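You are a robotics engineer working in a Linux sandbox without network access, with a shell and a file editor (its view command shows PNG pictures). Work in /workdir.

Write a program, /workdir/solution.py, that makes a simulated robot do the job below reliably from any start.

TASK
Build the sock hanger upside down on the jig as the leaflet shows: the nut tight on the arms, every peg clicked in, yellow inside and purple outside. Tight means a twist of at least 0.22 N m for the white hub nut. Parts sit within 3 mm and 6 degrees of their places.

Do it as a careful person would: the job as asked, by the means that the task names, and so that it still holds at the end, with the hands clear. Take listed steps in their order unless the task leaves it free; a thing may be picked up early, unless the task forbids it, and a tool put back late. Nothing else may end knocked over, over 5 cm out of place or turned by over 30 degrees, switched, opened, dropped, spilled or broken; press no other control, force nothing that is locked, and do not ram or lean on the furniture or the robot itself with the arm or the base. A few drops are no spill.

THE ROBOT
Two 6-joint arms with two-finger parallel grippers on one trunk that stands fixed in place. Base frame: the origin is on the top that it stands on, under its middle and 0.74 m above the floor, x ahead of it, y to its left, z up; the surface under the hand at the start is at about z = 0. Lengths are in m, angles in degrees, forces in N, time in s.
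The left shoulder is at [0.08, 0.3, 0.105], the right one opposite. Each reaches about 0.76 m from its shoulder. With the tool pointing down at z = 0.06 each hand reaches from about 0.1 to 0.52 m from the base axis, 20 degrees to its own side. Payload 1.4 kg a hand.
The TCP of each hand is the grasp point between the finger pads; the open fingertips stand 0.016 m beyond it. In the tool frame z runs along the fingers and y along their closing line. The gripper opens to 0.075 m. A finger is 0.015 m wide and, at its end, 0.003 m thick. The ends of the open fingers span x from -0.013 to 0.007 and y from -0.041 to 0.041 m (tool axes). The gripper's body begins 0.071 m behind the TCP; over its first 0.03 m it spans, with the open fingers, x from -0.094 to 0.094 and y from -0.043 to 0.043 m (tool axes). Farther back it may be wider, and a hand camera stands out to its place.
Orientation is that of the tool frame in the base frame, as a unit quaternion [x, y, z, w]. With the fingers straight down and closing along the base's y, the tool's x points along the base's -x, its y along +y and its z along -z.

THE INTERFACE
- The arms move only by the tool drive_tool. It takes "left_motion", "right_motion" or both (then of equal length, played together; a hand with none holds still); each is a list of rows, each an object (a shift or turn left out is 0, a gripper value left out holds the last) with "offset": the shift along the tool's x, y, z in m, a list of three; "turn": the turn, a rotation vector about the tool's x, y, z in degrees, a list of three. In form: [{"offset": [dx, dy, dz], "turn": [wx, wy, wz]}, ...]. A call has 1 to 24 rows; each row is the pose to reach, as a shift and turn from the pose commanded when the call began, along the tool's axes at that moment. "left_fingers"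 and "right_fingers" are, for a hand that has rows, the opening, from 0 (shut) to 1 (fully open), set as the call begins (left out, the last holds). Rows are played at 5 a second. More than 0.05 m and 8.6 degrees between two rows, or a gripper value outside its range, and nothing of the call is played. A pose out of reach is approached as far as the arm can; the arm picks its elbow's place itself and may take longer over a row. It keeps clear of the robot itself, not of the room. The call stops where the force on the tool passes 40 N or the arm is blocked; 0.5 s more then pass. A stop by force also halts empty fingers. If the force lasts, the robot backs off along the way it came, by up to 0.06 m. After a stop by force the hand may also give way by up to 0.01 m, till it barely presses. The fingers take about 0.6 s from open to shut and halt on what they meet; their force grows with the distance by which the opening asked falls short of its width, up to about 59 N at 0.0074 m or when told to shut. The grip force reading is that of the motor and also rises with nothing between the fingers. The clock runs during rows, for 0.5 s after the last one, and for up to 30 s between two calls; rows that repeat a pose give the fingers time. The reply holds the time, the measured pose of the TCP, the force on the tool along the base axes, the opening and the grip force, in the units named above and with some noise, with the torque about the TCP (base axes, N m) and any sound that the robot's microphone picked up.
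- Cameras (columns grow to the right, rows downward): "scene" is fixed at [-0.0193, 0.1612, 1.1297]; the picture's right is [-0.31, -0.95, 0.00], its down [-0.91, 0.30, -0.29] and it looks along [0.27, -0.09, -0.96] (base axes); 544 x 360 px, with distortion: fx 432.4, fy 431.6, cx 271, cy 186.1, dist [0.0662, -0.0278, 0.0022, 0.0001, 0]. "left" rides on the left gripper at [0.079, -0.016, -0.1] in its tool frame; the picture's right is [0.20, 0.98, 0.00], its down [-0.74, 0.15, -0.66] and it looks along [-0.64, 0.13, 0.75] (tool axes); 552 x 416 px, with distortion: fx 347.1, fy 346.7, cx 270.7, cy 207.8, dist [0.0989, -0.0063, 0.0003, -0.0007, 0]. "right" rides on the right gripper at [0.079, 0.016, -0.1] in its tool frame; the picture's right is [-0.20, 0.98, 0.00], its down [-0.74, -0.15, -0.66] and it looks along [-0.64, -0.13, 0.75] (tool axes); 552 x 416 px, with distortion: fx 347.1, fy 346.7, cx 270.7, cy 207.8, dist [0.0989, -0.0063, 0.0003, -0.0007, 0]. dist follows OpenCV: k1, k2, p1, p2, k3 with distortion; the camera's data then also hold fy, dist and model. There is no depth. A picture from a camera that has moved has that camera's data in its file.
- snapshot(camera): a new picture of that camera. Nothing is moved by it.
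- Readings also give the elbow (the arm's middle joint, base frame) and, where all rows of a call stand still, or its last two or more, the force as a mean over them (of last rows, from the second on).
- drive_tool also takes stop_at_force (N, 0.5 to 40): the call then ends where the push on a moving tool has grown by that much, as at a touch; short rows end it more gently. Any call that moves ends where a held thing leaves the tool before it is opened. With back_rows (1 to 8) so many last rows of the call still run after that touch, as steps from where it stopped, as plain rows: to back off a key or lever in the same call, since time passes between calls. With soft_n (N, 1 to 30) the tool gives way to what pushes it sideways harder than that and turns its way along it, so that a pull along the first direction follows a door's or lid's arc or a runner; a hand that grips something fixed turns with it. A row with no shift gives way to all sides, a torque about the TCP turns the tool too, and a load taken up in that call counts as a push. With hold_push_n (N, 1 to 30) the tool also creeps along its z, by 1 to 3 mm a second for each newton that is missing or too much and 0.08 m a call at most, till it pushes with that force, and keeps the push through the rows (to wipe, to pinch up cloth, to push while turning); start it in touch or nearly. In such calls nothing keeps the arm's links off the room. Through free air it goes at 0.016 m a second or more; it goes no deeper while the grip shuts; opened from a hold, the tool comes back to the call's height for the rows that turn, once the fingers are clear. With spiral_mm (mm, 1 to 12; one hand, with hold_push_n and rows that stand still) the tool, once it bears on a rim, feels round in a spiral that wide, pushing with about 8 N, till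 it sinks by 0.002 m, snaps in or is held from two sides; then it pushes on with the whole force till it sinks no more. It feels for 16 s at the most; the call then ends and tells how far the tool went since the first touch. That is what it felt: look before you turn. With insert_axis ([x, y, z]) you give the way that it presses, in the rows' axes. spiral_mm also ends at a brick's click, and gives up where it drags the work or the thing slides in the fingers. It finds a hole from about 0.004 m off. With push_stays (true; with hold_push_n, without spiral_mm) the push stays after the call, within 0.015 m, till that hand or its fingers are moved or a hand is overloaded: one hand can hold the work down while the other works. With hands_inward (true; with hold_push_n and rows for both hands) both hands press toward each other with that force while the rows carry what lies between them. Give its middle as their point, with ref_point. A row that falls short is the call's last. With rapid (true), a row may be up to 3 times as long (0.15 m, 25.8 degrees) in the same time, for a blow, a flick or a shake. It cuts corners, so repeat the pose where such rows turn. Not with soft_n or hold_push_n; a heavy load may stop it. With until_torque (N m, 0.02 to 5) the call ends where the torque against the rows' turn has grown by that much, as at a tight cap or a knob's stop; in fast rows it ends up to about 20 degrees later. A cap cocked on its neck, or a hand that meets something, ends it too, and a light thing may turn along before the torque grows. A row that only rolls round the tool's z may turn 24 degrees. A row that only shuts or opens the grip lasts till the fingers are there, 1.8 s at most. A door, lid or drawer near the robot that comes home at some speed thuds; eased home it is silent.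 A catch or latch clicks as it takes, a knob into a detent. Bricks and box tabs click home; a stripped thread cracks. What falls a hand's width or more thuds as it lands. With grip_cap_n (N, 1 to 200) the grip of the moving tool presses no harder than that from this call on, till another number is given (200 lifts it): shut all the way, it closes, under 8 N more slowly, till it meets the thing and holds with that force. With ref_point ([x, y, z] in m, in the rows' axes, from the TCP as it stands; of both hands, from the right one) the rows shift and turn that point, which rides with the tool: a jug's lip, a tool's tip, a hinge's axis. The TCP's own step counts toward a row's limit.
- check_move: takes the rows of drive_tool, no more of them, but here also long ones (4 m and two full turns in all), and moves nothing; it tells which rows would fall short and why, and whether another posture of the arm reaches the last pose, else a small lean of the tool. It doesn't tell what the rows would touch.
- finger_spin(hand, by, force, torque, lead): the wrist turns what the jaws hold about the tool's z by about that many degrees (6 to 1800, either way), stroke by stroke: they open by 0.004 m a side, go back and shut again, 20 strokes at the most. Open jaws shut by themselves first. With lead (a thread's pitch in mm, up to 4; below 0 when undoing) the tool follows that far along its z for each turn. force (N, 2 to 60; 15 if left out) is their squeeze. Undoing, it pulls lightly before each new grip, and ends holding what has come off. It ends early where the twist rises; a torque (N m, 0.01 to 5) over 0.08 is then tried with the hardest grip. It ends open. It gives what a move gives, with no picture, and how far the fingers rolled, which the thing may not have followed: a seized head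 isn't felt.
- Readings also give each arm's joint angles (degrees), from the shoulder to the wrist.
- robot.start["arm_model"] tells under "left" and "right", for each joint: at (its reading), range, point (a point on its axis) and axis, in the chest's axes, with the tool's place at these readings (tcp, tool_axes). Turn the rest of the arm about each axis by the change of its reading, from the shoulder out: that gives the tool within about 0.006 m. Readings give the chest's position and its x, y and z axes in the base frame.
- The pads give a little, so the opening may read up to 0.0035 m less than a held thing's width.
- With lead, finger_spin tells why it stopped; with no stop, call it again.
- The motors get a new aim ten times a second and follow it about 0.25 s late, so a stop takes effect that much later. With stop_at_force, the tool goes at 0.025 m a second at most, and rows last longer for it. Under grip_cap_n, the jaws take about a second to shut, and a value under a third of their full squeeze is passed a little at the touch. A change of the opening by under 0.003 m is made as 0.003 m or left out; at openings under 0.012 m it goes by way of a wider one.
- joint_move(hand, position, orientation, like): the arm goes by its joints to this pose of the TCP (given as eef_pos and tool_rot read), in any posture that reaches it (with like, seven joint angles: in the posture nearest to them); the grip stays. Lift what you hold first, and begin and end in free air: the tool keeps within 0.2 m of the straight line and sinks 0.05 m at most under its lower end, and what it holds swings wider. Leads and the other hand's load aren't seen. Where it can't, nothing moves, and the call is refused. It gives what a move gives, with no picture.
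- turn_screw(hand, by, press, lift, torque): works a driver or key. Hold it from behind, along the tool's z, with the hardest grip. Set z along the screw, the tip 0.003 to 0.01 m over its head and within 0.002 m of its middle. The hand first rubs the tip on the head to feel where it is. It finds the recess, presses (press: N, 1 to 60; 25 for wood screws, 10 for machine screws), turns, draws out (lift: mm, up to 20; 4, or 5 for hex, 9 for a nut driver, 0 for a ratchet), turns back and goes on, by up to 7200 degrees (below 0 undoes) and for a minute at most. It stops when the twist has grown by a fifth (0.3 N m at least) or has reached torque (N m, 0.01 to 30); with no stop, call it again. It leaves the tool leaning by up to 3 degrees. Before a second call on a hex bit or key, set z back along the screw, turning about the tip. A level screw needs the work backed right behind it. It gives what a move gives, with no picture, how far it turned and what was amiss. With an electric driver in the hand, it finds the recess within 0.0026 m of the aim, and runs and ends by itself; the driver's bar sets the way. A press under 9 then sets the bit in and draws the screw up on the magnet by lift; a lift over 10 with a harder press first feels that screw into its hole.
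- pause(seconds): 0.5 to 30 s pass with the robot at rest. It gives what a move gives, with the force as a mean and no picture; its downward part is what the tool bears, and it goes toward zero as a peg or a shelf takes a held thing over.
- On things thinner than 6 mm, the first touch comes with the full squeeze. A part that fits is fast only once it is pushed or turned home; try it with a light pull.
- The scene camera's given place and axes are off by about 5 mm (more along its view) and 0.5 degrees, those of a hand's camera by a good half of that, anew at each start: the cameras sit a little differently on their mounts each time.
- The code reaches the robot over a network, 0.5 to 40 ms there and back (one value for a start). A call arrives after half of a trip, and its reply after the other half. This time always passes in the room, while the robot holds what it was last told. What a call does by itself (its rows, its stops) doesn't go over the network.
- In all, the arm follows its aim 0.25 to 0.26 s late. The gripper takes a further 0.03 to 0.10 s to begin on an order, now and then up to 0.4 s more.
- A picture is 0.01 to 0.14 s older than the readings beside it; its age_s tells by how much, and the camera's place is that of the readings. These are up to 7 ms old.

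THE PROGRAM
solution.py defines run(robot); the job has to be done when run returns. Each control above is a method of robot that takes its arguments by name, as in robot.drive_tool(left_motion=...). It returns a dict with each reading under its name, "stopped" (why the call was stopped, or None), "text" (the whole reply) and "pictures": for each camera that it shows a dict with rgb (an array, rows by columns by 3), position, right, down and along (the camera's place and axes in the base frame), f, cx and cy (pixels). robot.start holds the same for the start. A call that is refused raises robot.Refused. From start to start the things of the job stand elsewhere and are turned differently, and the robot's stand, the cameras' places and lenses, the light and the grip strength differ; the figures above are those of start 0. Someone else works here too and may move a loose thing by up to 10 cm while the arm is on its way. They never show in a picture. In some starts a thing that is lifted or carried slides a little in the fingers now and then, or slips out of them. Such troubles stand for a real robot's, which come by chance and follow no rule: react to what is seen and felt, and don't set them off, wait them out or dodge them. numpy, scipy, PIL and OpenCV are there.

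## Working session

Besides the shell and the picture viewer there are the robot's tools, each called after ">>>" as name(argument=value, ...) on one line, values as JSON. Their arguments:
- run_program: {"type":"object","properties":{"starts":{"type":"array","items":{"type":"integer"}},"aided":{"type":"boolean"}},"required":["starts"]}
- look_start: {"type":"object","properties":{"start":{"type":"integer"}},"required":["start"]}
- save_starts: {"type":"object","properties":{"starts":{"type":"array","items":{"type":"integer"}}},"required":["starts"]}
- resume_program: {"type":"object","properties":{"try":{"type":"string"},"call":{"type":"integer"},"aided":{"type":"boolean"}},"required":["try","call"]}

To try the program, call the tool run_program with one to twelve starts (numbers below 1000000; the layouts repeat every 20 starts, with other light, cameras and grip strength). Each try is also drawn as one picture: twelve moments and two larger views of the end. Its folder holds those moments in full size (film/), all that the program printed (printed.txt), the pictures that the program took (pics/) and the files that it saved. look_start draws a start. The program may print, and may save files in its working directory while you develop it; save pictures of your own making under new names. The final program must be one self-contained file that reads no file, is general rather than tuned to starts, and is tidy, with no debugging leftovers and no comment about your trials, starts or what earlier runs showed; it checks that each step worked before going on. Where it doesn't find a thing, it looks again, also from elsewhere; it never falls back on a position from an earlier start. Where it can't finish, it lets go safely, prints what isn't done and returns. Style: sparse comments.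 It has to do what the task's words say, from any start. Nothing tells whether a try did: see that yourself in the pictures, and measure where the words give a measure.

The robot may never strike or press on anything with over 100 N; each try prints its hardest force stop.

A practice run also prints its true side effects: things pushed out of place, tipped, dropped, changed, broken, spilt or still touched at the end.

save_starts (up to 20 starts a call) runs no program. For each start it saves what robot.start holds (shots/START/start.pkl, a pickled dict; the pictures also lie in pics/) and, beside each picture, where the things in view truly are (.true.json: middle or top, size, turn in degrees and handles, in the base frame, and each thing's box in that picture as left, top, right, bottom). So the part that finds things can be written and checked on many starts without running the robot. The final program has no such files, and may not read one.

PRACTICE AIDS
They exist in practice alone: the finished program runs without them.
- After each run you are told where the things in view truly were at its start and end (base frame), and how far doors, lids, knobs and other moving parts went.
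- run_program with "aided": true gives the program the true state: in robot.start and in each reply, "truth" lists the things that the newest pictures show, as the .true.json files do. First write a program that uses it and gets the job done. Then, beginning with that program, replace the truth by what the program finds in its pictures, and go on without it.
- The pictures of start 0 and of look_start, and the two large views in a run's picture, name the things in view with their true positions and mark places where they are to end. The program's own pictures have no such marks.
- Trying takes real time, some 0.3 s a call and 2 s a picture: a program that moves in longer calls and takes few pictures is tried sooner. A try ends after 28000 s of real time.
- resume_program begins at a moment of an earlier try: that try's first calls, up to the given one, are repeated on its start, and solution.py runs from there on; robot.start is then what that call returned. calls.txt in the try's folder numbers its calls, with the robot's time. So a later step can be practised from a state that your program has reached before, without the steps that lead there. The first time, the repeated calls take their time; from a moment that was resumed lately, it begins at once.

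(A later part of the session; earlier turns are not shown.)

```bash
cd /workdir && ls runs/061_start302/film && python3 -c "
from PIL import Image
import glob
for f in sorted(glob.glob('runs/061_start302/film/*')): print(f, Image.open(f).size)
print(Image.open('runs/061_start302/film.png').size)
"; for s in 302 303 308 311 314 333; do echo == $s; tail -5 runs/061_start$s/printed.txt; done
```

```text
00_0s.png
01_48s.png
02_82s.png
03_177s.png
04_285s.png
05_399s.png
06_625s.png
07_827s.png
08_1022s.png
09_1261s.png
10_1474s.png
11_1805s.png
runs/061_start302/film/00_0s.png (640, 400)
runs/061_start302/film/01_48s.png (640, 400)
runs/061_start302/film/02_82s.png (640, 400)
runs/061_start302/film/03_177s.png (640, 400)
runs/061_start302/film/04_285s.png (640, 400)
runs/061_start302/film/05_399s.png (640, 400)
runs/061_start302/film/06_625s.png (640, 400)
runs/061_start302/film/07_827s.png (640, 400)
runs/061_start302/film/08_1022s.png (640, 400)
runs/061_start302/film/09_1261s.png (640, 400)
runs/061_start302/film/10_1474s.png (640, 400)
runs/061_start302/film/11_1805s.png (640, 400)
(1280, 1000)
== 302
The sock hanger is built, true to 0.8 mm.
== 303
The sock hanger is built, true to 0.8 mm.
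== 308
The sock hanger is built, true to 1.5 mm.
== 311
The sock hanger is built, true to 1.6 mm.
== 314
The sock hanger is built, true to 1.1 mm.
== 333
The sock hanger is built, true to 1.7 mm.
```

View /workdir/runs/061_start302/film.png

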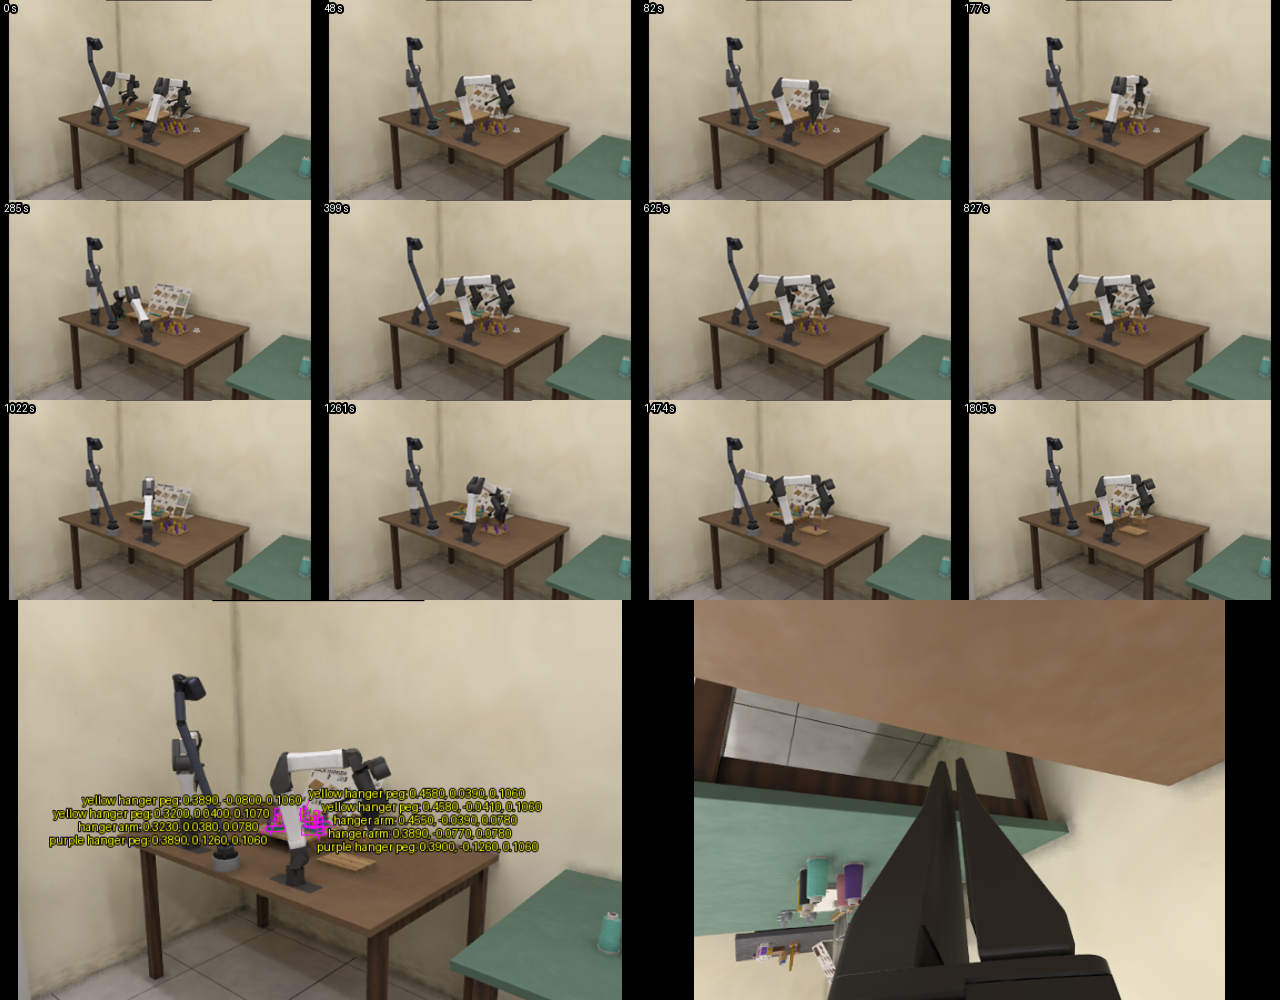

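```bash
cd /workdir && for s in 302 303 308 311 314 333; do echo == $s; ls runs/061_start$s/pics | grep png | tail -6 | tr '\n' ' '; echo; ls runs/061_start$s/pics | grep scene | grep png | tail -2 | tr '\n' ' '; echo; done; ls v | tail -5
```

```text
== 302
982_right.png 984_right.png 989_right.png 991_right.png 994_right.png 996_right.png 
000_scene.png 
== 303
979_left.png 981_left.png 984_left.png 986_left.png 991_left.png 999_left.png 
000_scene.png 
== 308
982_left.png 987_left.png 989_left.png 992_left.png 994_left.png 998_left.png 
000_scene.png 
== 311
977_right.png 985_right.png 989_right.png 991_right.png 997_right.png 999_right.png 
000_scene.png 
== 314
982_right.png 984_right.png 989_right.png 991_right.png 994_right.png 996_right.png 
000_scene.png 
== 333
972_left.png 974_left.png 978_left.png 988_left.png 994_right.png 996_right.png 
000_scene.png 
m16.png
m4.png
m8.png
sc_a.png
sc_b.png
```

```bash
cd /workdir && for s in 302 303 308 311 314 333; do echo == $s; ls runs/061_start$s/pics | grep png | sort -n | tail -8 | tr '\n' ' '; echo; tail -3 runs/061_start$s/calls.txt | cut -c1-200; done
```

```text
== 302
1143_left.png 1157_left.png 1161_left.png 1166_right.png 1169_right.png 1172_right.png 1175_right.png 1178_right.png 
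1115 1799.8 s snapshot
1116 1804.0 s drive_tool
1117 1804.8 s joint_move
== 303
1262_left.png 1265_left.png 1268_left.png 1271_left.png 1274_left.png 1277_left.png 1280_left.png 1283_left.png 
1218 1934.4 s snapshot
1219 1937.1 s drive_tool
1220 1937.9 s joint_move
== 308
1401_left.png 1405_left.png 1408_left.png 1411_left.png 1415_left.png 1418_left.png 1421_left.png 1424_left.png 
1357 2138.6 s snapshot
1358 2142.7 s drive_tool
1359 2143.4 s joint_move
== 311
1304_right.png 1318_right.png 1321_right.png 1324_right.png 1327_right.png 1330_right.png 1333_right.png 1336_right.png 
1270 2024.7 s snapshot
1271 2029.5 s drive_tool
1272 2030.3 s joint_move
== 314
1493_left.png 1496_left.png 1499_left.png 1502_left.png 1506_left.png 1508_left.png 1520_left.png 1523_left.png 
1457 2292.6 s drive_tool
1458 2293.6 s drive_tool
1459 2294.3 s joint_move
== 333
1252_left.png 1255_left.png 1259_left.png 1262_left.png 1265_left.png 1268_left.png 1271_left.png 1274_left.png 
1210 1891.0 s snapshot
1211 1895.8 s drive_tool
1212 1896.6 s joint_move
```

```bash
cd /workdir && cat > dev/endm.py <<'EOF'
import sys, glob, os
from PIL import Image, ImageDraw
run = sys.argv[1]; starts = sys.argv[2].split(','); n = int(sys.argv[3]) if len(sys.argv) > 3 else 3
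W, H = 552, 416
out = Image.new('RGB', (W*n, H*len(starts)))
for r, s in enumerate(starts):
    fs = sorted(glob.glob(f'runs/{run}_start{s}/pics/*.png'), key=lambda f: int(os.path.basename(f).split('_')[0]))
    pick = fs[-1:-2*n:-2][::-1]
    for c, f in enumerate(pick):
        im = Image.open(f).convert('RGB').resize((W, H))
        ImageDraw.Draw(im).text((4, 4), f'{s} {os.path.basename(f)}', fill=(255, 0, 0))
        out.paste(im, (c*W, r*H))
out.save(sys.argv[4] if len(sys.argv) > 4 else 'v/endm.png')
EOF
python3 dev/endm.py 061 302,303,308 3 v/end_a.png; python3 dev/endm.py 061 311,314,333 3 v/end_b.png
```

```text
(no output)
```

View /workdir/v/end_a.png

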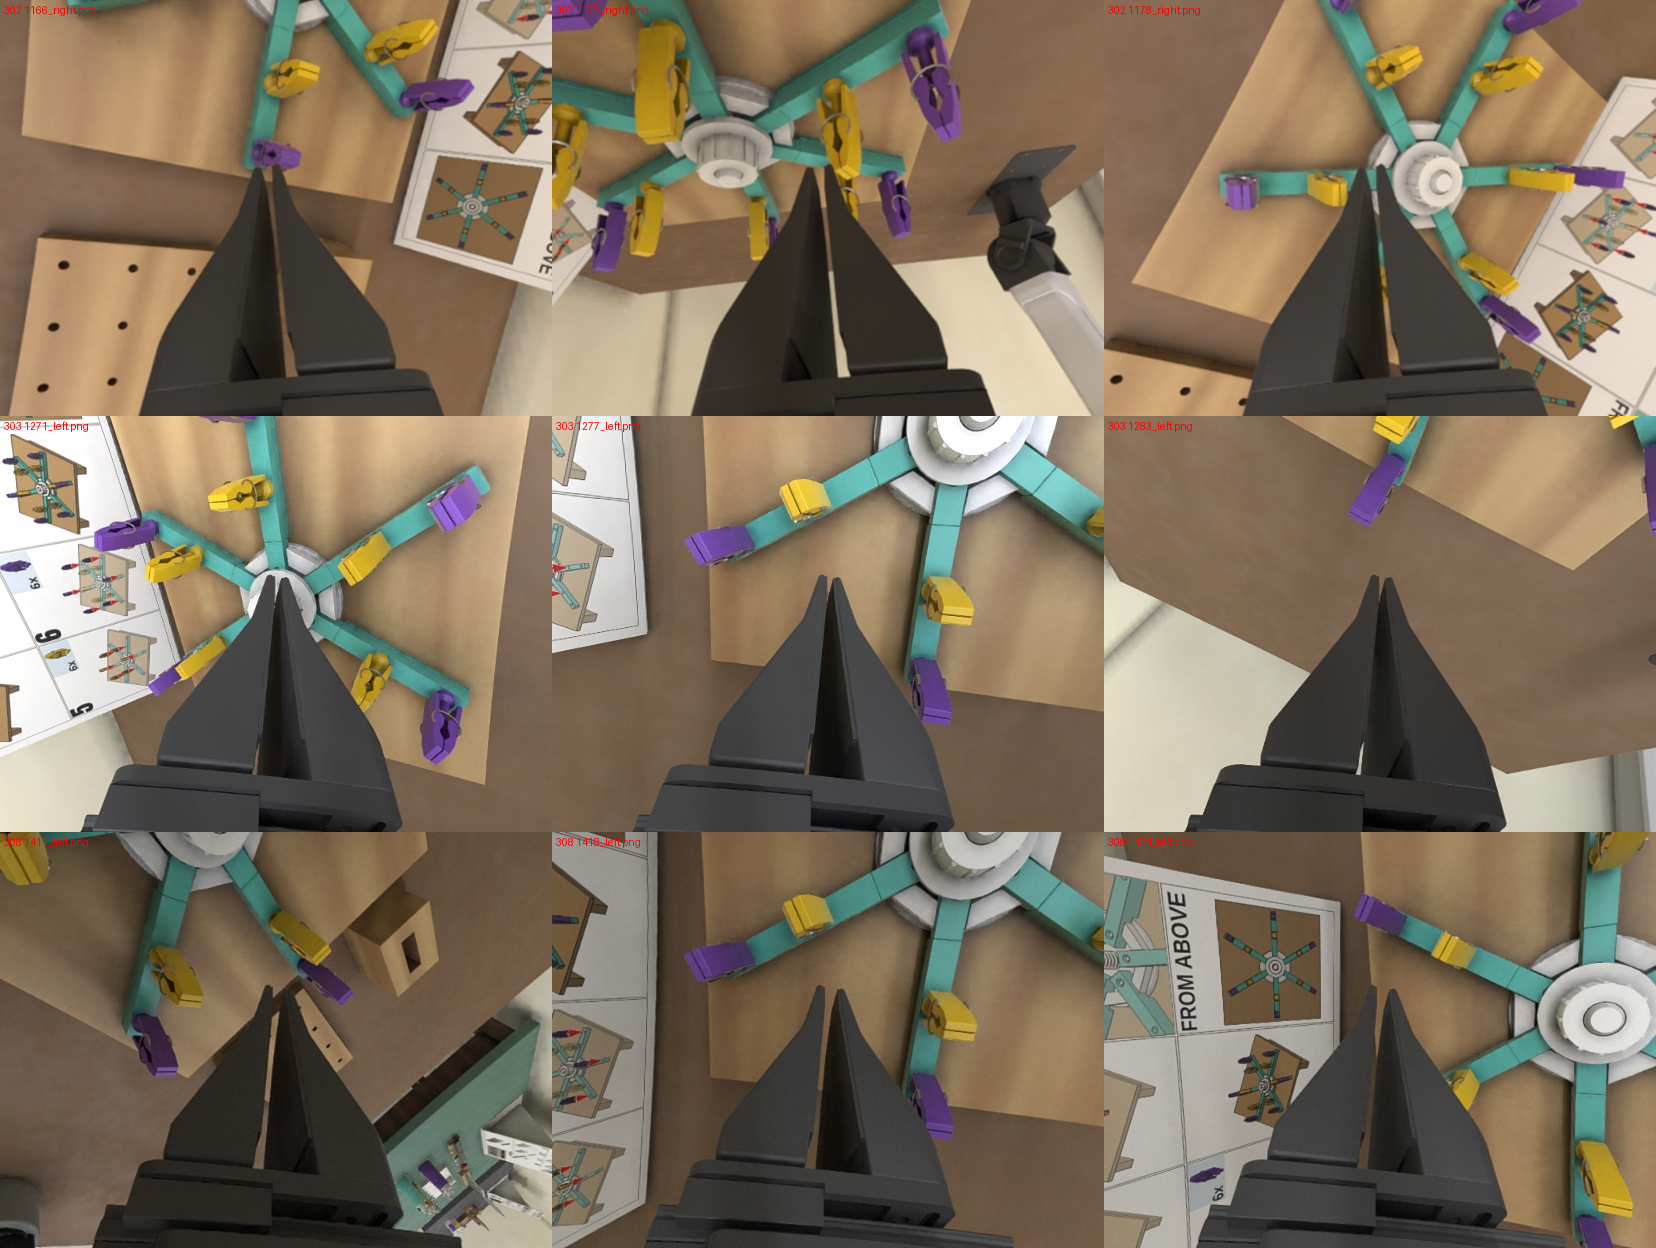

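View /workdir/v/end_b.png

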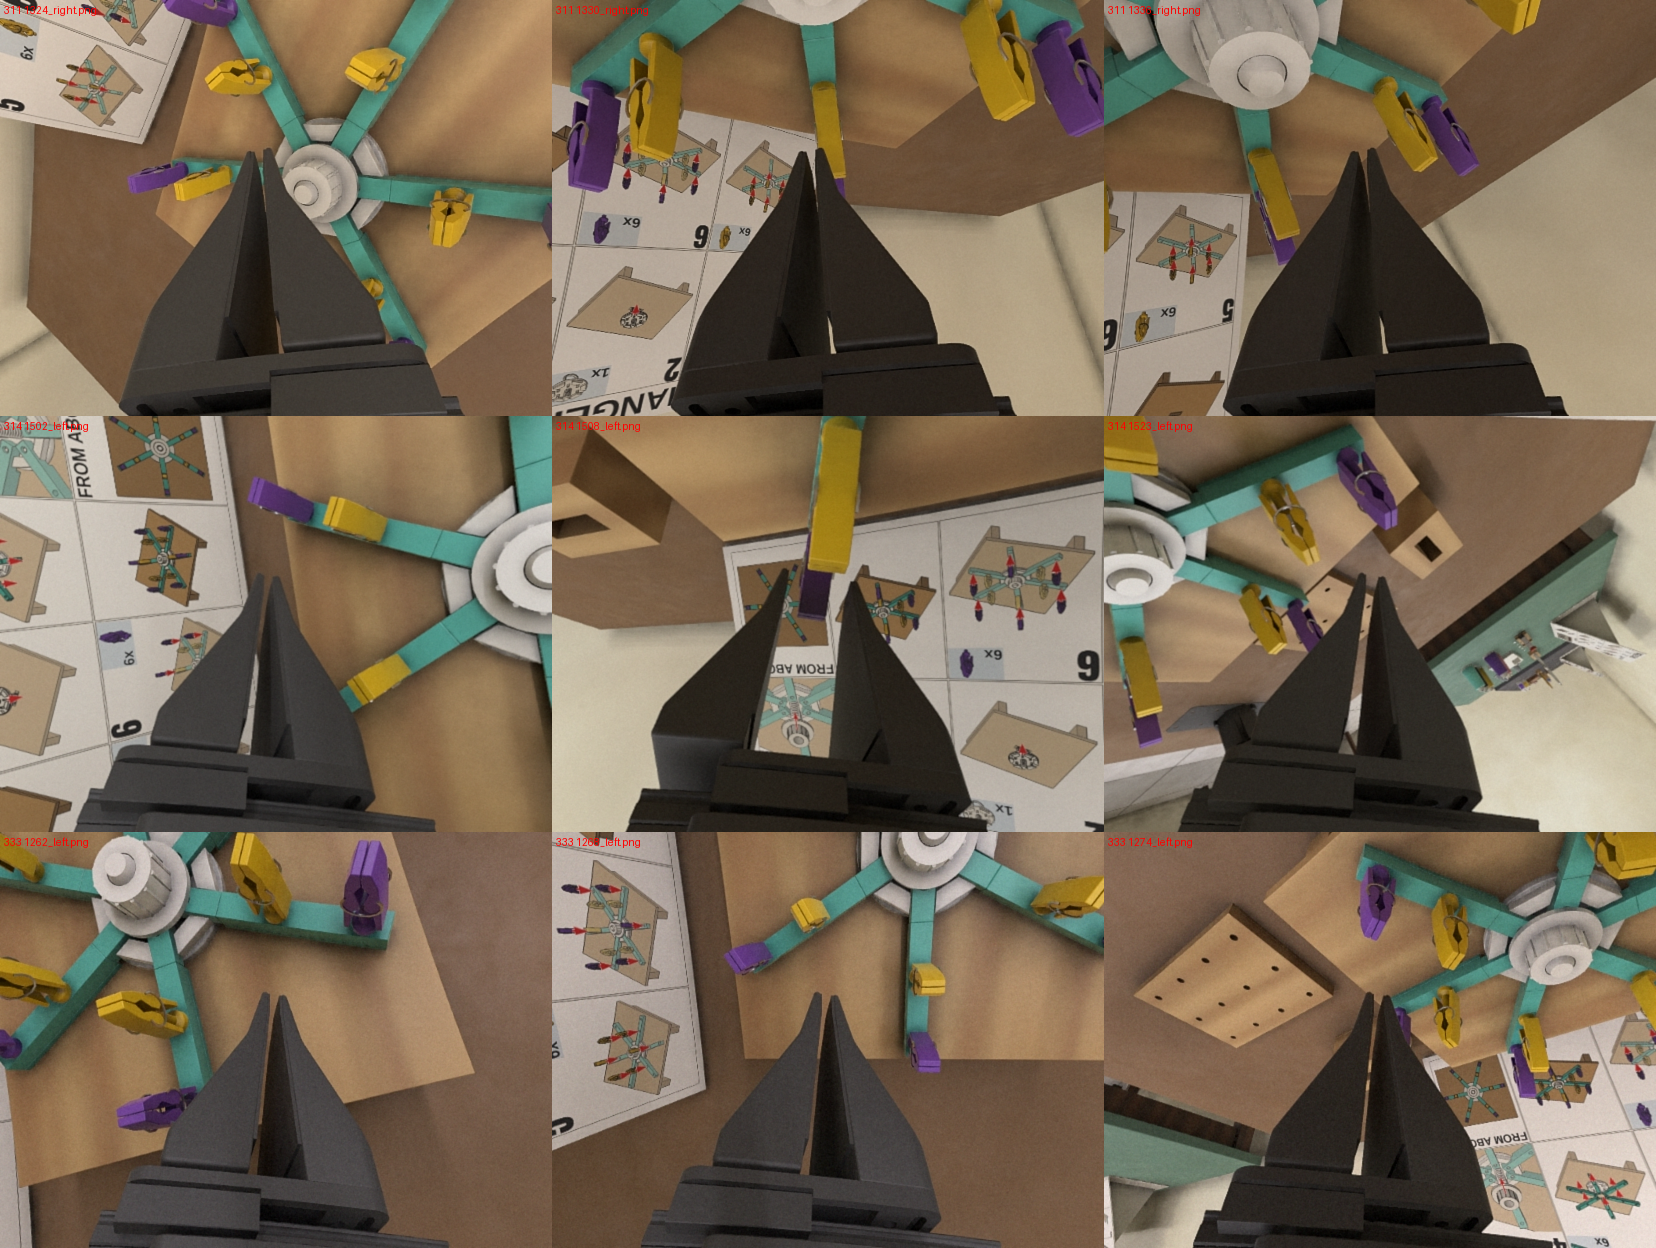

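>>> run_program(starts=[315,317,318,320,326,329])

```text
start 315: the program ran to its end; ended at 2170 s after 1356 calls; force stops 0; side effects: none; picture: runs/062_start315/film.png
truly, at the start (base frame, m): hanger hub middle [0.366, -0.322, 0.041], turned 18.0 degrees; hanger arm middle [0.437, 0.354, 0.008], turned -75.0 degrees; hanger arm middle [0.133, 0.337, 0.008], turned -87.0 degrees; hanger arm middle [0.16, 0.188, 0.008], turned 54.0 degrees; hanger arm middle [0.535, 0.464, 0.008], turned 177.0 degrees; hanger arm middle [0.26, 0.518, 0.008], turned 158.0 degrees; white hub nut middle [0.233, -0.385, 0.011], turned 143.0 degrees; yellow hanger peg middle [0.227, -0.14, 0.037], turned -90.0 degrees; yellow hanger peg middle [0.275, -0.19, 0.037], turned -90.0 degrees; yellow hanger peg middle [0.227, -0.24, 0.037], turned -90.0 degrees; yellow hanger peg middle [0.275, -0.29, 0.037], turned -90.0 degrees; yellow hanger peg middle [0.323, -0.19, 0.037], turned -90.0 degrees; yellow hanger peg middle [0.323, -0.24, 0.037], turned -90.0 degrees; purple hanger peg middle [0.227, -0.19, 0.037], turned -90.0 degrees; purple hanger peg middle [0.227, -0.29, 0.037], turned -90.0 degrees; purple hanger peg middle [0.275, -0.14, 0.037], turned -90.0 degrees
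truly, at the end (base frame, m): hanger hub middle [0.34, 0.1, 0.062], turned -89.0 degrees; hanger arm middle [0.341, 0.024, 0.078], turned -90.0 degrees; hanger arm middle [0.407, 0.063, 0.078], turned -29.0 degrees; hanger arm middle [0.274, 0.061, 0.078], turned -149.0 degrees; hanger arm middle [0.406, 0.139, 0.078], turned 31.0 degrees; hanger arm middle [0.274, 0.139, 0.078], turned 150.0 degrees; hanger arm middle [0.341, 0.177, 0.078], turned 89.0 degrees; white hub nut middle [0.34, 0.1, 0.096], turned 177.0 degrees; yellow hanger peg middle [0.341, 0.18, 0.106], turned -91.0 degrees; yellow hanger peg middle [0.409, 0.141, 0.106], turned 30.0 degrees; yellow hanger peg middle [0.272, 0.059, 0.106], turned -148.0 degrees; yellow hanger peg middle [0.341, 0.021, 0.106], turned -88.0 degrees; yellow hanger peg middle [0.272, 0.141, 0.106], turned -30.0 degrees; yellow hanger peg middle [0.41, 0.061, 0.106], turned -29.0 degrees; purple hanger peg middle [0.449, 0.164, 0.107], turned 30.0 degrees; purple hanger peg middle [0.232, 0.035, 0.106], turned -148.0 degrees
The sock hanger is built, true to 2.0 mm.

start 317: the program ran to its end; ended at 2097 s after 1320 calls; force stops 0; side effects: none; picture: runs/062_start317/film.png
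truly, at the start (base frame, m): hanger hub middle [0.583, -0.231, 0.029], turned -80.0 degrees; hanger arm middle [0.248, 0.42, 0.008], turned 87.0 degrees; hanger arm middle [0.169, 0.182, 0.008], turned -137.0 degrees; hanger arm middle [0.445, 0.406, 0.008], turned 157.0 degrees; hanger arm middle [0.328, 0.324, 0.008], turned -70.0 degrees; hanger arm middle [0.431, 0.245, 0.008], turned -143.0 degrees; hanger arm middle [0.569, 0.297, 0.008], turned -100.0 degrees; white hub nut middle [0.428, -0.396, 0.011], turned 88.0 degrees; yellow hanger peg middle [0.277, -0.19, 0.037], turned -90.0 degrees; yellow hanger peg middle [0.325, -0.24, 0.037], turned -90.0 degrees; yellow hanger peg middle [0.277, -0.29, 0.037], turned -90.0 degrees; yellow hanger peg middle [0.325, -0.34, 0.037], turned -90.0 degrees; yellow hanger peg middle [0.373, -0.24, 0.037], turned -90.0 degrees; yellow hanger peg middle [0.373, -0.29, 0.037], turned -90.0 degrees; purple hanger peg middle [0.277, -0.24, 0.037], turned -90.0 degrees; purple hanger peg middle [0.277, -0.34, 0.037], turned -90.0 degrees
truly, at the end (base frame, m): hanger hub middle [0.39, 0.05, 0.062], turned -90.0 degrees; hanger arm middle [0.457, 0.088, 0.078], turned 30.0 degrees; hanger arm middle [0.324, 0.012, 0.078], turned -149.0 degrees; hanger arm middle [0.39, 0.126, 0.078], turned 90.0 degrees; hanger arm middle [0.456, 0.011, 0.078], turned -30.0 degrees; hanger arm middle [0.323, 0.088, 0.078], turned 150.0 degrees; hanger arm middle [0.39, -0.026, 0.078], turned -90.0 degrees; white hub nut middle [0.39, 0.05, 0.096], turned 138.0 degrees; yellow hanger peg middle [0.46, 0.09, 0.107], turned 28.0 degrees; yellow hanger peg middle [0.39, 0.129, 0.107], turned -90.0 degrees; yellow hanger peg middle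 [0.39, -0.03, 0.106], turned -90.0 degrees; yellow hanger peg middle [0.32, 0.09, 0.106], turned -29.0 degrees; yellow hanger peg middle [0.458, 0.009, 0.106], turned -30.0 degrees; purple hanger peg middle [0.5, 0.113, 0.107], turned -149.0 degrees; purple hanger peg middle [0.389, -0.076, 0.107], turned -92.0 degrees; purple hanger peg middle [0.389, 0.176, 0.106], turned -90.0 degrees
The sock hanger is built, true to 1.3 mm.

start 318: the program ran to its end; ended at 2302 s after 1462 calls; force stops 0; side effects: none; picture: runs/062_start318/film.png
truly, at the start (base frame, m): hanger hub middle [0.611, -0.382, 0.041], turned 123.0 degrees; hanger arm middle [0.18, 0.364, 0.008], turned 84.0 degrees; hanger arm middle [0.147, 0.043, 0.008], turned -158.0 degrees; hanger arm middle [0.342, 0.369, 0.008], turned -36.0 degrees; hanger arm middle [0.168, 0.164, 0.008], turned -112.0 degrees; hanger arm middle [0.431, 0.205, 0.008], turned 28.0 degrees; hanger arm middle [0.452, 0.405, 0.008], turned 107.0 degrees; white hub nut middle [0.315, -0.502, 0.011], turned 25.0 degrees; yellow hanger peg middle [0.227, -0.24, 0.037], turned -90.0 degrees; yellow hanger peg middle [0.275, -0.29, 0.037], turned -90.0 degrees; yellow hanger peg middle [0.227, -0.34, 0.037], turned -90.0 degrees; yellow hanger peg middle [0.275, -0.39, 0.037], turned -90.0 degrees; yellow hanger peg middle [0.323, -0.29, 0.037], turned -90.0 degrees; yellow hanger peg middle [0.323, -0.34, 0.037], turned -90.0 degrees; purple hanger peg middle [0.227, -0.29, 0.037], turned -90.0 degrees; purple hanger peg middle [0.227, -0.39, 0.037], turned -90.0 degrees
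truly, at the end (base frame, m): hanger hub middle [0.34, 0.0, 0.062], turned 90.0 degrees; hanger arm middle [0.339, -0.076, 0.078], turned -90.0 degrees; hanger arm middle [0.339, 0.077, 0.078], turned 91.0 degrees; hanger arm middle [0.407, -0.038, 0.078], turned -30.0 degrees; hanger arm middle [0.273, -0.038, 0.078], turned -149.0 degrees; hanger arm middle [0.406, 0.039, 0.078], turned 31.0 degrees; hanger arm middle [0.273, 0.039, 0.078], turned 150.0 degrees; white hub nut middle [0.34, 0.0, 0.096], turned 104.0 degrees; yellow hanger peg middle [0.271, -0.04, 0.106], turned -149.0 degrees; yellow hanger peg middle [0.339, -0.079, 0.106], turned -90.0 degrees; yellow hanger peg middle [0.271, 0.041, 0.106], turned -30.0 degrees; yellow hanger peg middle [0.408, 0.04, 0.106], turned 31.0 degrees; yellow hanger peg middle [0.339, 0.08, 0.106], turned -90.0 degrees; yellow hanger peg middle [0.409, -0.04, 0.106], turned -29.0 degrees; purple hanger peg middle [0.45, -0.063, 0.107], turned 149.0 degrees; purple hanger peg middle [0.339, 0.126, 0.106], turned 90.0 degrees
The sock hanger is built, true to 1.3 mm.

start 320: the program ran to its end; ended at 2207 s after 1395 calls; force stops 0; side effects: none; picture: runs/062_start320/film.png
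truly, at the start (base frame, m): hanger hub middle [0.376, -0.387, 0.029], turned 163.0 degrees; hanger arm middle [0.1, 0.109, 0.008], turned 26.0 degrees; hanger arm middle [0.329, 0.235, 0.008], turned 178.0 degrees; hanger arm middle [0.3, 0.304, 0.008], turned -22.0 degrees; hanger arm middle [0.316, 0.483, 0.008], turned 88.0 degrees; hanger arm middle [0.494, 0.342, 0.008], turned -86.0 degrees; hanger arm middle [0.172, 0.302, 0.008], turned 54.0 degrees; yellow hanger peg middle [0.227, -0.19, 0.037], turned -90.0 degrees; yellow hanger peg middle [0.275, -0.24, 0.037], turned -90.0 degrees; yellow hanger peg middle [0.227, -0.29, 0.037], turned -90.0 degrees; yellow hanger peg middle [0.275, -0.34, 0.037], turned -90.0 degrees; yellow hanger peg middle [0.323, -0.24, 0.037], turned -90.0 degrees; yellow hanger peg middle [0.323, -0.29, 0.037], turned -90.0 degrees; purple hanger peg middle [0.227, -0.24, 0.037], turned -90.0 degrees; purple hanger peg middle [0.227, -0.34, 0.037], turned -90.0 degrees; purple hanger peg middle [0.275, -0.19, 0.037], turned -90.0 degrees
truly, at the end (base frame, m): hanger hub middle [0.34, 0.05, 0.062], turned -90.0 degrees; hanger arm middle [0.34, 0.128, 0.078], turned 90.0 degrees; hanger arm middle [0.275, 0.089, 0.078], turned 150.0 degrees; hanger arm middle [0.341, -0.027, 0.078], turned -89.0 degrees; hanger arm middle [0.407, 0.011, 0.078], turned -30.0 degrees; hanger arm middle [0.274, 0.012, 0.078], turned -150.0 degrees; hanger arm middle [0.407, 0.088, 0.078], turned 29.0 degrees; white hub nut middle [0.34, 0.05, 0.096], turned 103.0 degrees; yellow hanger peg middle [0.41, 0.089, 0.106], turned 29.0 degrees; yellow hanger peg middle [0.34, 0.131, 0.106], turned -90.0 degrees; yellow hanger peg middle [0.272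, 0.09, 0.106], turned -30.0 degrees; yellow hanger peg middle [0.41, 0.01, 0.106], turned -30.0 degrees; yellow hanger peg middle [0.272, 0.011, 0.107], turned -149.0 degrees; yellow hanger peg middle [0.341, -0.03, 0.106], turned -89.0 degrees; purple hanger peg middle [0.45, 0.112, 0.106], turned 29.0 degrees; purple hanger peg middle [0.232, -0.012, 0.106], turned -151.0 degrees
The sock hanger is built, true to 1.7 mm.

start 326: the program ran to its end; ended at 2549 s after 1515 calls; force stops 0; side effects: none; picture: runs/062_start326/film.png
truly, at the start (base frame, m): hanger hub middle [0.184, -0.183, 0.041], turned 32.0 degrees; hanger arm middle [0.276, 0.284, 0.008], turned 27.0 degrees; hanger arm middle [0.624, 0.404, 0.008], turned -35.0 degrees; hanger arm middle [0.328, 0.415, 0.008], turned 124.0 degrees; hanger arm middle [0.534, 0.553, 0.008], turned 26.0 degrees; hanger arm middle [0.678, 0.3, 0.008], turned -154.0 degrees; hanger arm middle [0.773, 0.269, 0.008], turned -128.0 degrees; white hub nut middle [0.213, -0.233, 0.011], turned -131.0 degrees; yellow hanger peg middle [0.203, 0.094, 0.037], turned -135.0 degrees; yellow hanger peg middle [0.202, 0.025, 0.037], turned -135.0 degrees; yellow hanger peg middle [0.132, 0.023, 0.037], turned -135.0 degrees; yellow hanger peg middle [0.131, -0.046, 0.037], turned -135.0 degrees; yellow hanger peg middle [0.235, -0.009, 0.037], turned -135.0 degrees; yellow hanger peg middle [0.2, -0.045, 0.037], turned -135.0 degrees; purple hanger peg middle [0.168, 0.059, 0.037], turned -135.0 degrees; purple hanger peg middle [0.097, -0.012, 0.037], turned -135.0 degrees
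truly, at the end (base frame, m): hanger hub middle [0.453, 0.184, 0.062], turned 45.0 degrees; hanger arm middle [0.398, 0.13, 0.078], turned -135.0 degrees; hanger arm middle [0.472, 0.109, 0.078], turned -75.0 degrees; hanger arm middle [0.434, 0.257, 0.078], turned 105.0 degrees; hanger arm middle [0.506, 0.238, 0.078], turned 46.0 degrees; hanger arm middle [0.379, 0.203, 0.078], turned 166.0 degrees; hanger arm middle [0.527, 0.164, 0.078], turned -14.0 degrees; white hub nut middle [0.453, 0.184, 0.096], turned -82.0 degrees; yellow hanger peg middle [0.433, 0.261, 0.106], turned -76.0 degrees; yellow hanger peg middle [0.396, 0.127, 0.106], turned -135.0 degrees; yellow hanger peg middle [0.376, 0.204, 0.106], turned -14.0 degrees; yellow hanger peg middle [0.53, 0.163, 0.106], turned -15.0 degrees; yellow hanger peg middle [0.473, 0.106, 0.106], turned -75.0 degrees; yellow hanger peg middle [0.509, 0.24, 0.106], turned -134.0 degrees; purple hanger peg middle [0.422, 0.305, 0.106], turned -76.0 degrees; purple hanger peg middle [0.331, 0.216, 0.106], turned 166.0 degrees
The sock hanger is built, true to 1.4 mm.

start 329: the program ran to its end; ended at 2380 s after 1426 calls; force stops 0; side effects: none; picture: runs/062_start329/film.png
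truly, at the start (base frame, m): hanger hub middle [0.183, -0.238, 0.041], turned 47.0 degrees; hanger arm middle [0.533, 0.587, 0.008], turned 167.0 degrees; hanger arm middle [0.643, 0.494, 0.008], turned -110.0 degrees; hanger arm middle [0.622, 0.308, 0.008], turned 139.0 degrees; hanger arm middle [0.335, 0.501, 0.008], turned 108.0 degrees; hanger arm middle [0.725, 0.23, 0.008], turned -141.0 degrees; hanger arm middle [0.782, 0.352, 0.008], turned 55.0 degrees; white hub nut middle [0.086, -0.146, 0.011], turned -43.0 degrees; yellow hanger peg middle [0.203, 0.094, 0.037], turned -135.0 degrees; yellow hanger peg middle [0.202, 0.025, 0.037], turned -135.0 degrees; yellow hanger peg middle [0.132, 0.023, 0.037], turned -135.0 degrees; yellow hanger peg middle [0.235, -0.009, 0.037], turned -135.0 degrees; yellow hanger peg middle [0.2, -0.045, 0.037], turned -135.0 degrees; purple hanger peg middle [0.168, 0.059, 0.037], turned -135.0 degrees; purple hanger peg middle [0.237, 0.06, 0.037], turned -135.0 degrees; purple hanger peg middle [0.166, -0.011, 0.037], turned -135.0 degrees
truly, at the end (base frame, m): hanger hub middle [0.453, 0.184, 0.062], turned -135.0 degrees; hanger arm middle [0.399, 0.129, 0.078], turned -134.0 degrees; hanger arm middle [0.507, 0.238, 0.078], turned 45.0 degrees; hanger arm middle [0.379, 0.203, 0.078], turned 166.0 degrees; hanger arm middle [0.434, 0.258, 0.078], turned 104.0 degrees; hanger arm middle [0.473, 0.11, 0.078], turned -75.0 degrees; hanger arm middle [0.527, 0.164, 0.078], turned -14.0 degrees; white hub nut middle [0.453, 0.184, 0.096], turned 59.0 degrees; yellow hanger peg middle [0.397, 0.127, 0.106], turned -134.0 degrees; yellow hanger peg middle [0.433, 0.261, 0.106], turned -76.0 degrees; yellow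 hanger peg middle [0.376, 0.204, 0.106], turned -15.0 degrees; yellow hanger peg middle [0.53, 0.163, 0.106], turned -15.0 degrees; yellow hanger peg middle [0.509, 0.241, 0.106], turned -135.0 degrees; yellow hanger peg middle [0.473, 0.106, 0.106], turned -75.0 degrees; purple hanger peg middle [0.365, 0.094, 0.107], turned -135.0 degrees; purple hanger peg middle [0.331, 0.216, 0.106], turned 164.0 degrees
The sock hanger is built, true to 2.0 mm.
```

```bash
cd /workdir && cat > dev/endm.py <<'EOF'
import sys, glob, os
import numpy as np, cv2
from PIL import Image, ImageDraw
run = sys.argv[1]; starts = sys.argv[2].split(','); n = int(sys.argv[3])
W, H = 552, 416
def score(f):
    hsv = cv2.cvtColor(np.array(Image.open(f).convert('RGB')), cv2.COLOR_RGB2HSV)
    m = ((hsv[..., 0] > 120) & (hsv[..., 0] < 150) & (hsv[..., 1] > 90)).astype(np.uint8)
    k, _, st, _ = cv2.connectedComponentsWithStats(cv2.dilate(m, np.ones((5, 5))))
    return int((st[1:, 4] > 350).sum())
out = Image.new('RGB', (W*n, H*len(starts)))
for r, s in enumerate(starts):
    fs = sorted(glob.glob(f'runs/{run}_start{s}/pics/*.png'), key=lambda f: int(os.path.basename(f).split('_')[0]))[-9:]
    pick = sorted(sorted(fs, key=lambda f: -score(f))[:n], key=fs.index)
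    for c, f in enumerate(pick):
        im = Image.open(f).convert('RGB').resize((W, H))
        ImageDraw.Draw(im).text((4, 4), f'{s} {os.path.basename(f)}', fill=(255, 0, 0))
        out.paste(im, (c*W, r*H))
out.save(sys.argv[4])
EOF
python3 dev/endm.py 062 315,317,318 3 v/end_a.png; python3 dev/endm.py 062 320,326,329 3 v/end_b.png
```

```text
(no output)
```

View /workdir/v/end_a.png

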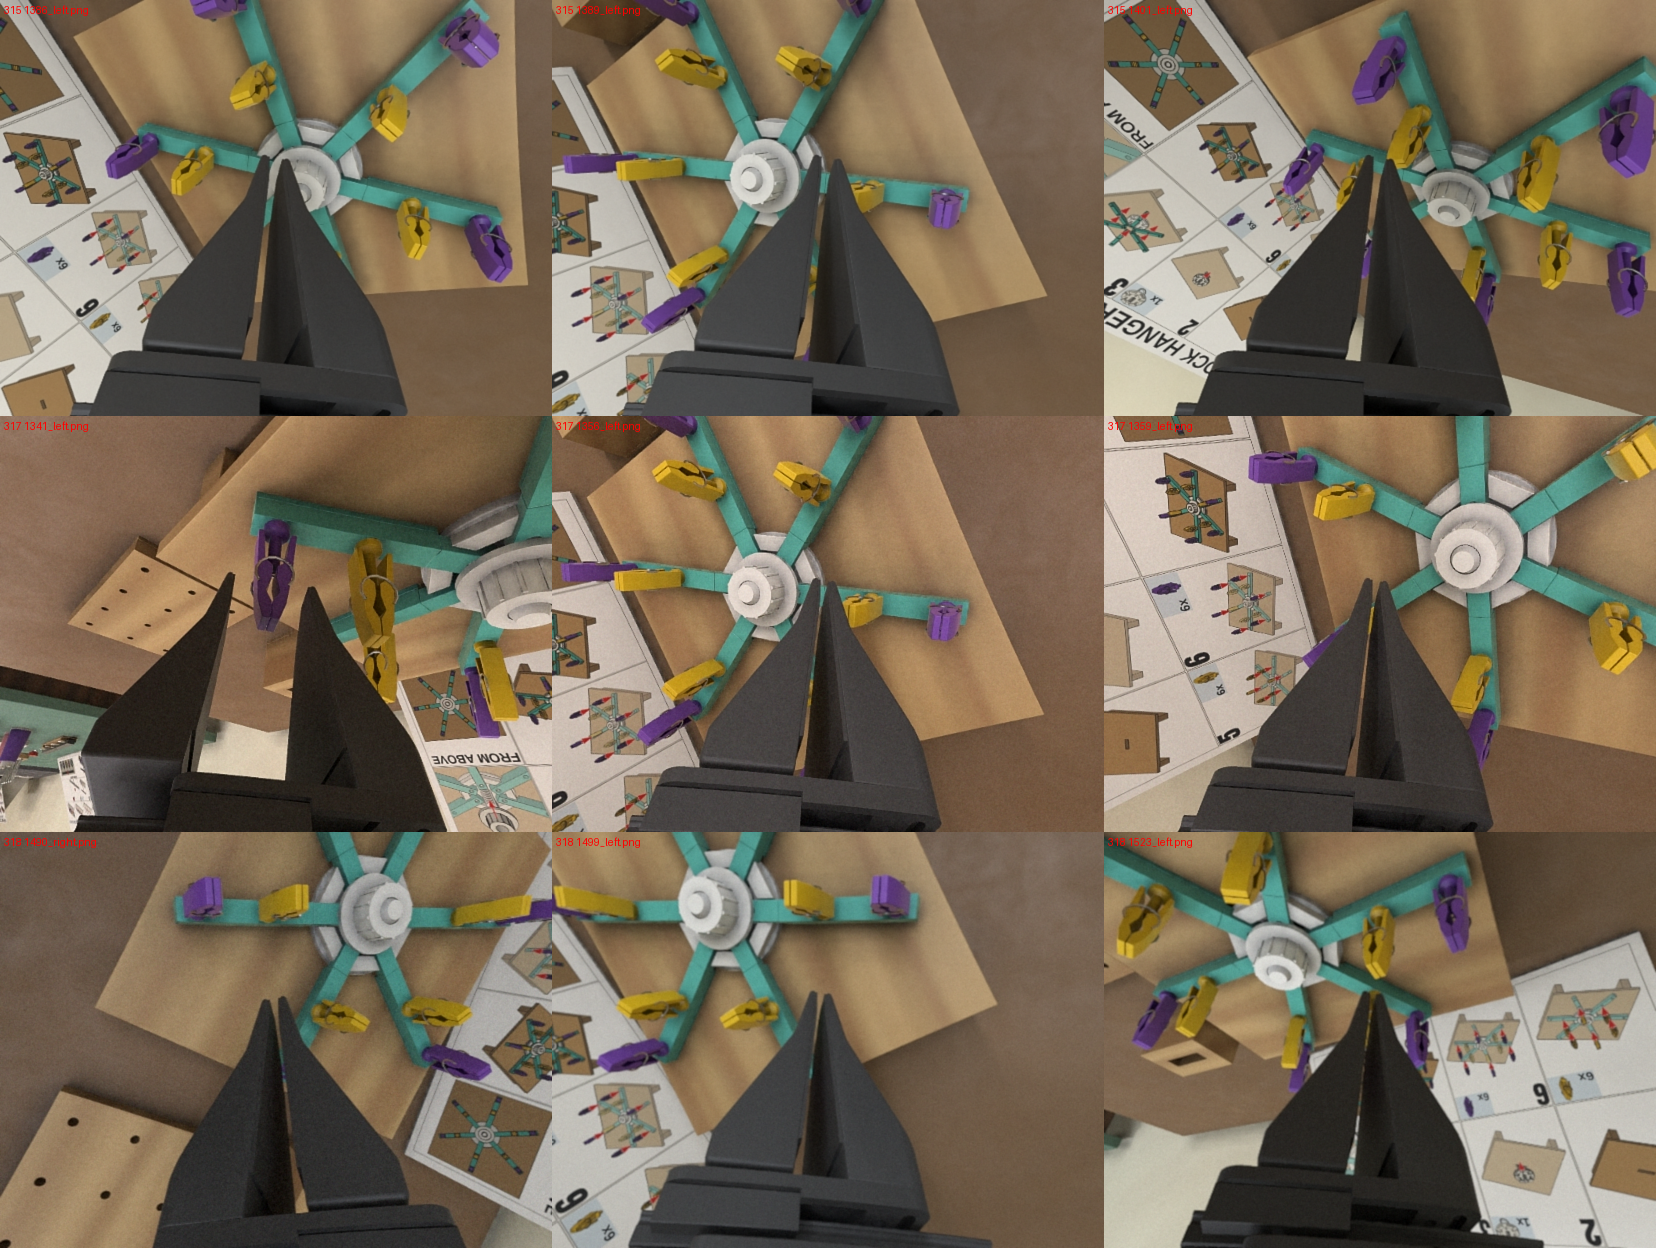

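View /workdir/v/end_b.png

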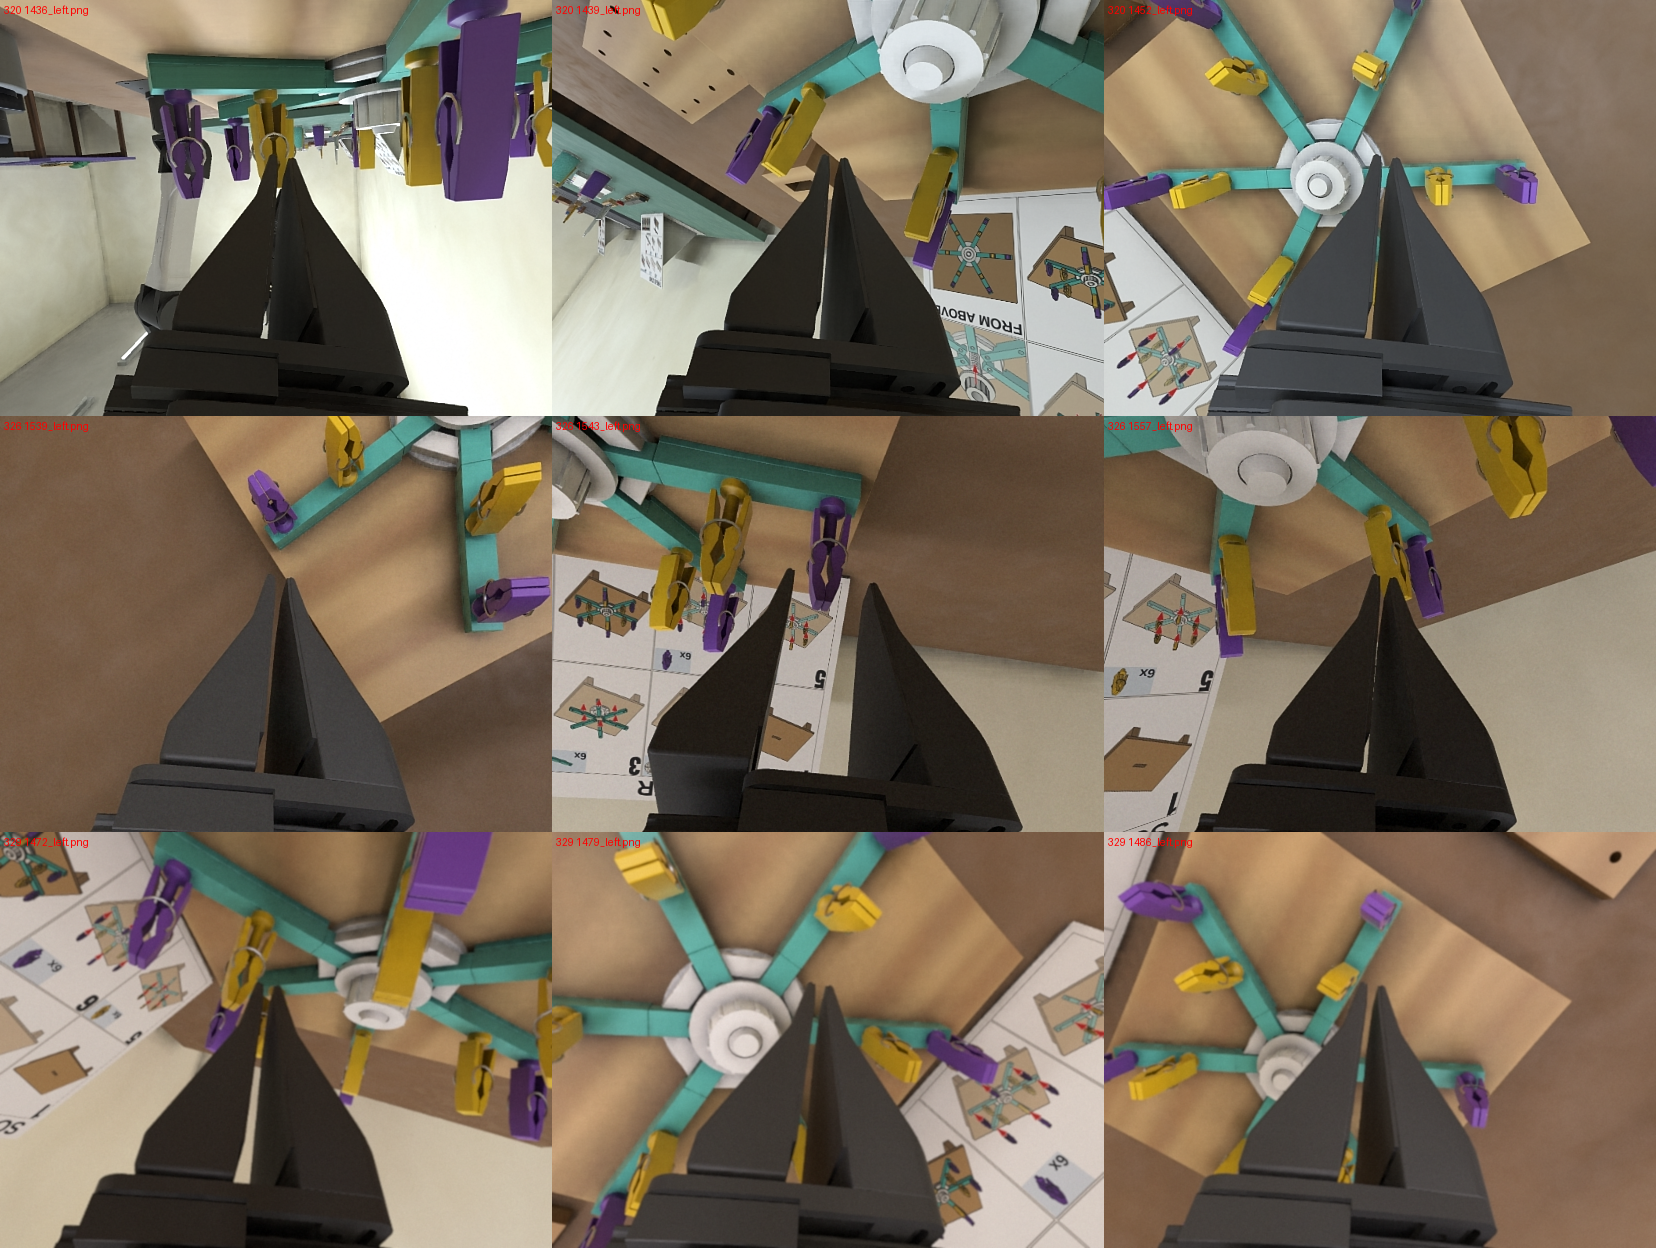

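```bash
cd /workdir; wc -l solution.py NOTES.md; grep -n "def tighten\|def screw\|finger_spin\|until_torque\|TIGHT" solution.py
```

```text
  2847 solution.py
   120 NOTES.md
  2967 total
2278:TIGHT = 0.5  # N m as read, which includes up to 0.15 of joint friction
2616:                self.swing(hand, start, 0, sweep, 1.0, until_torque=0.12)
2621:            deg += np.interp(torques[-1], (0.2, TIGHT), (3, 1))
2625:            tight = sum(torques >= TIGHT) >= 3 or sum(torques >= 0.8 * TIGHT) >= 12
2629:    def screw(self):
```

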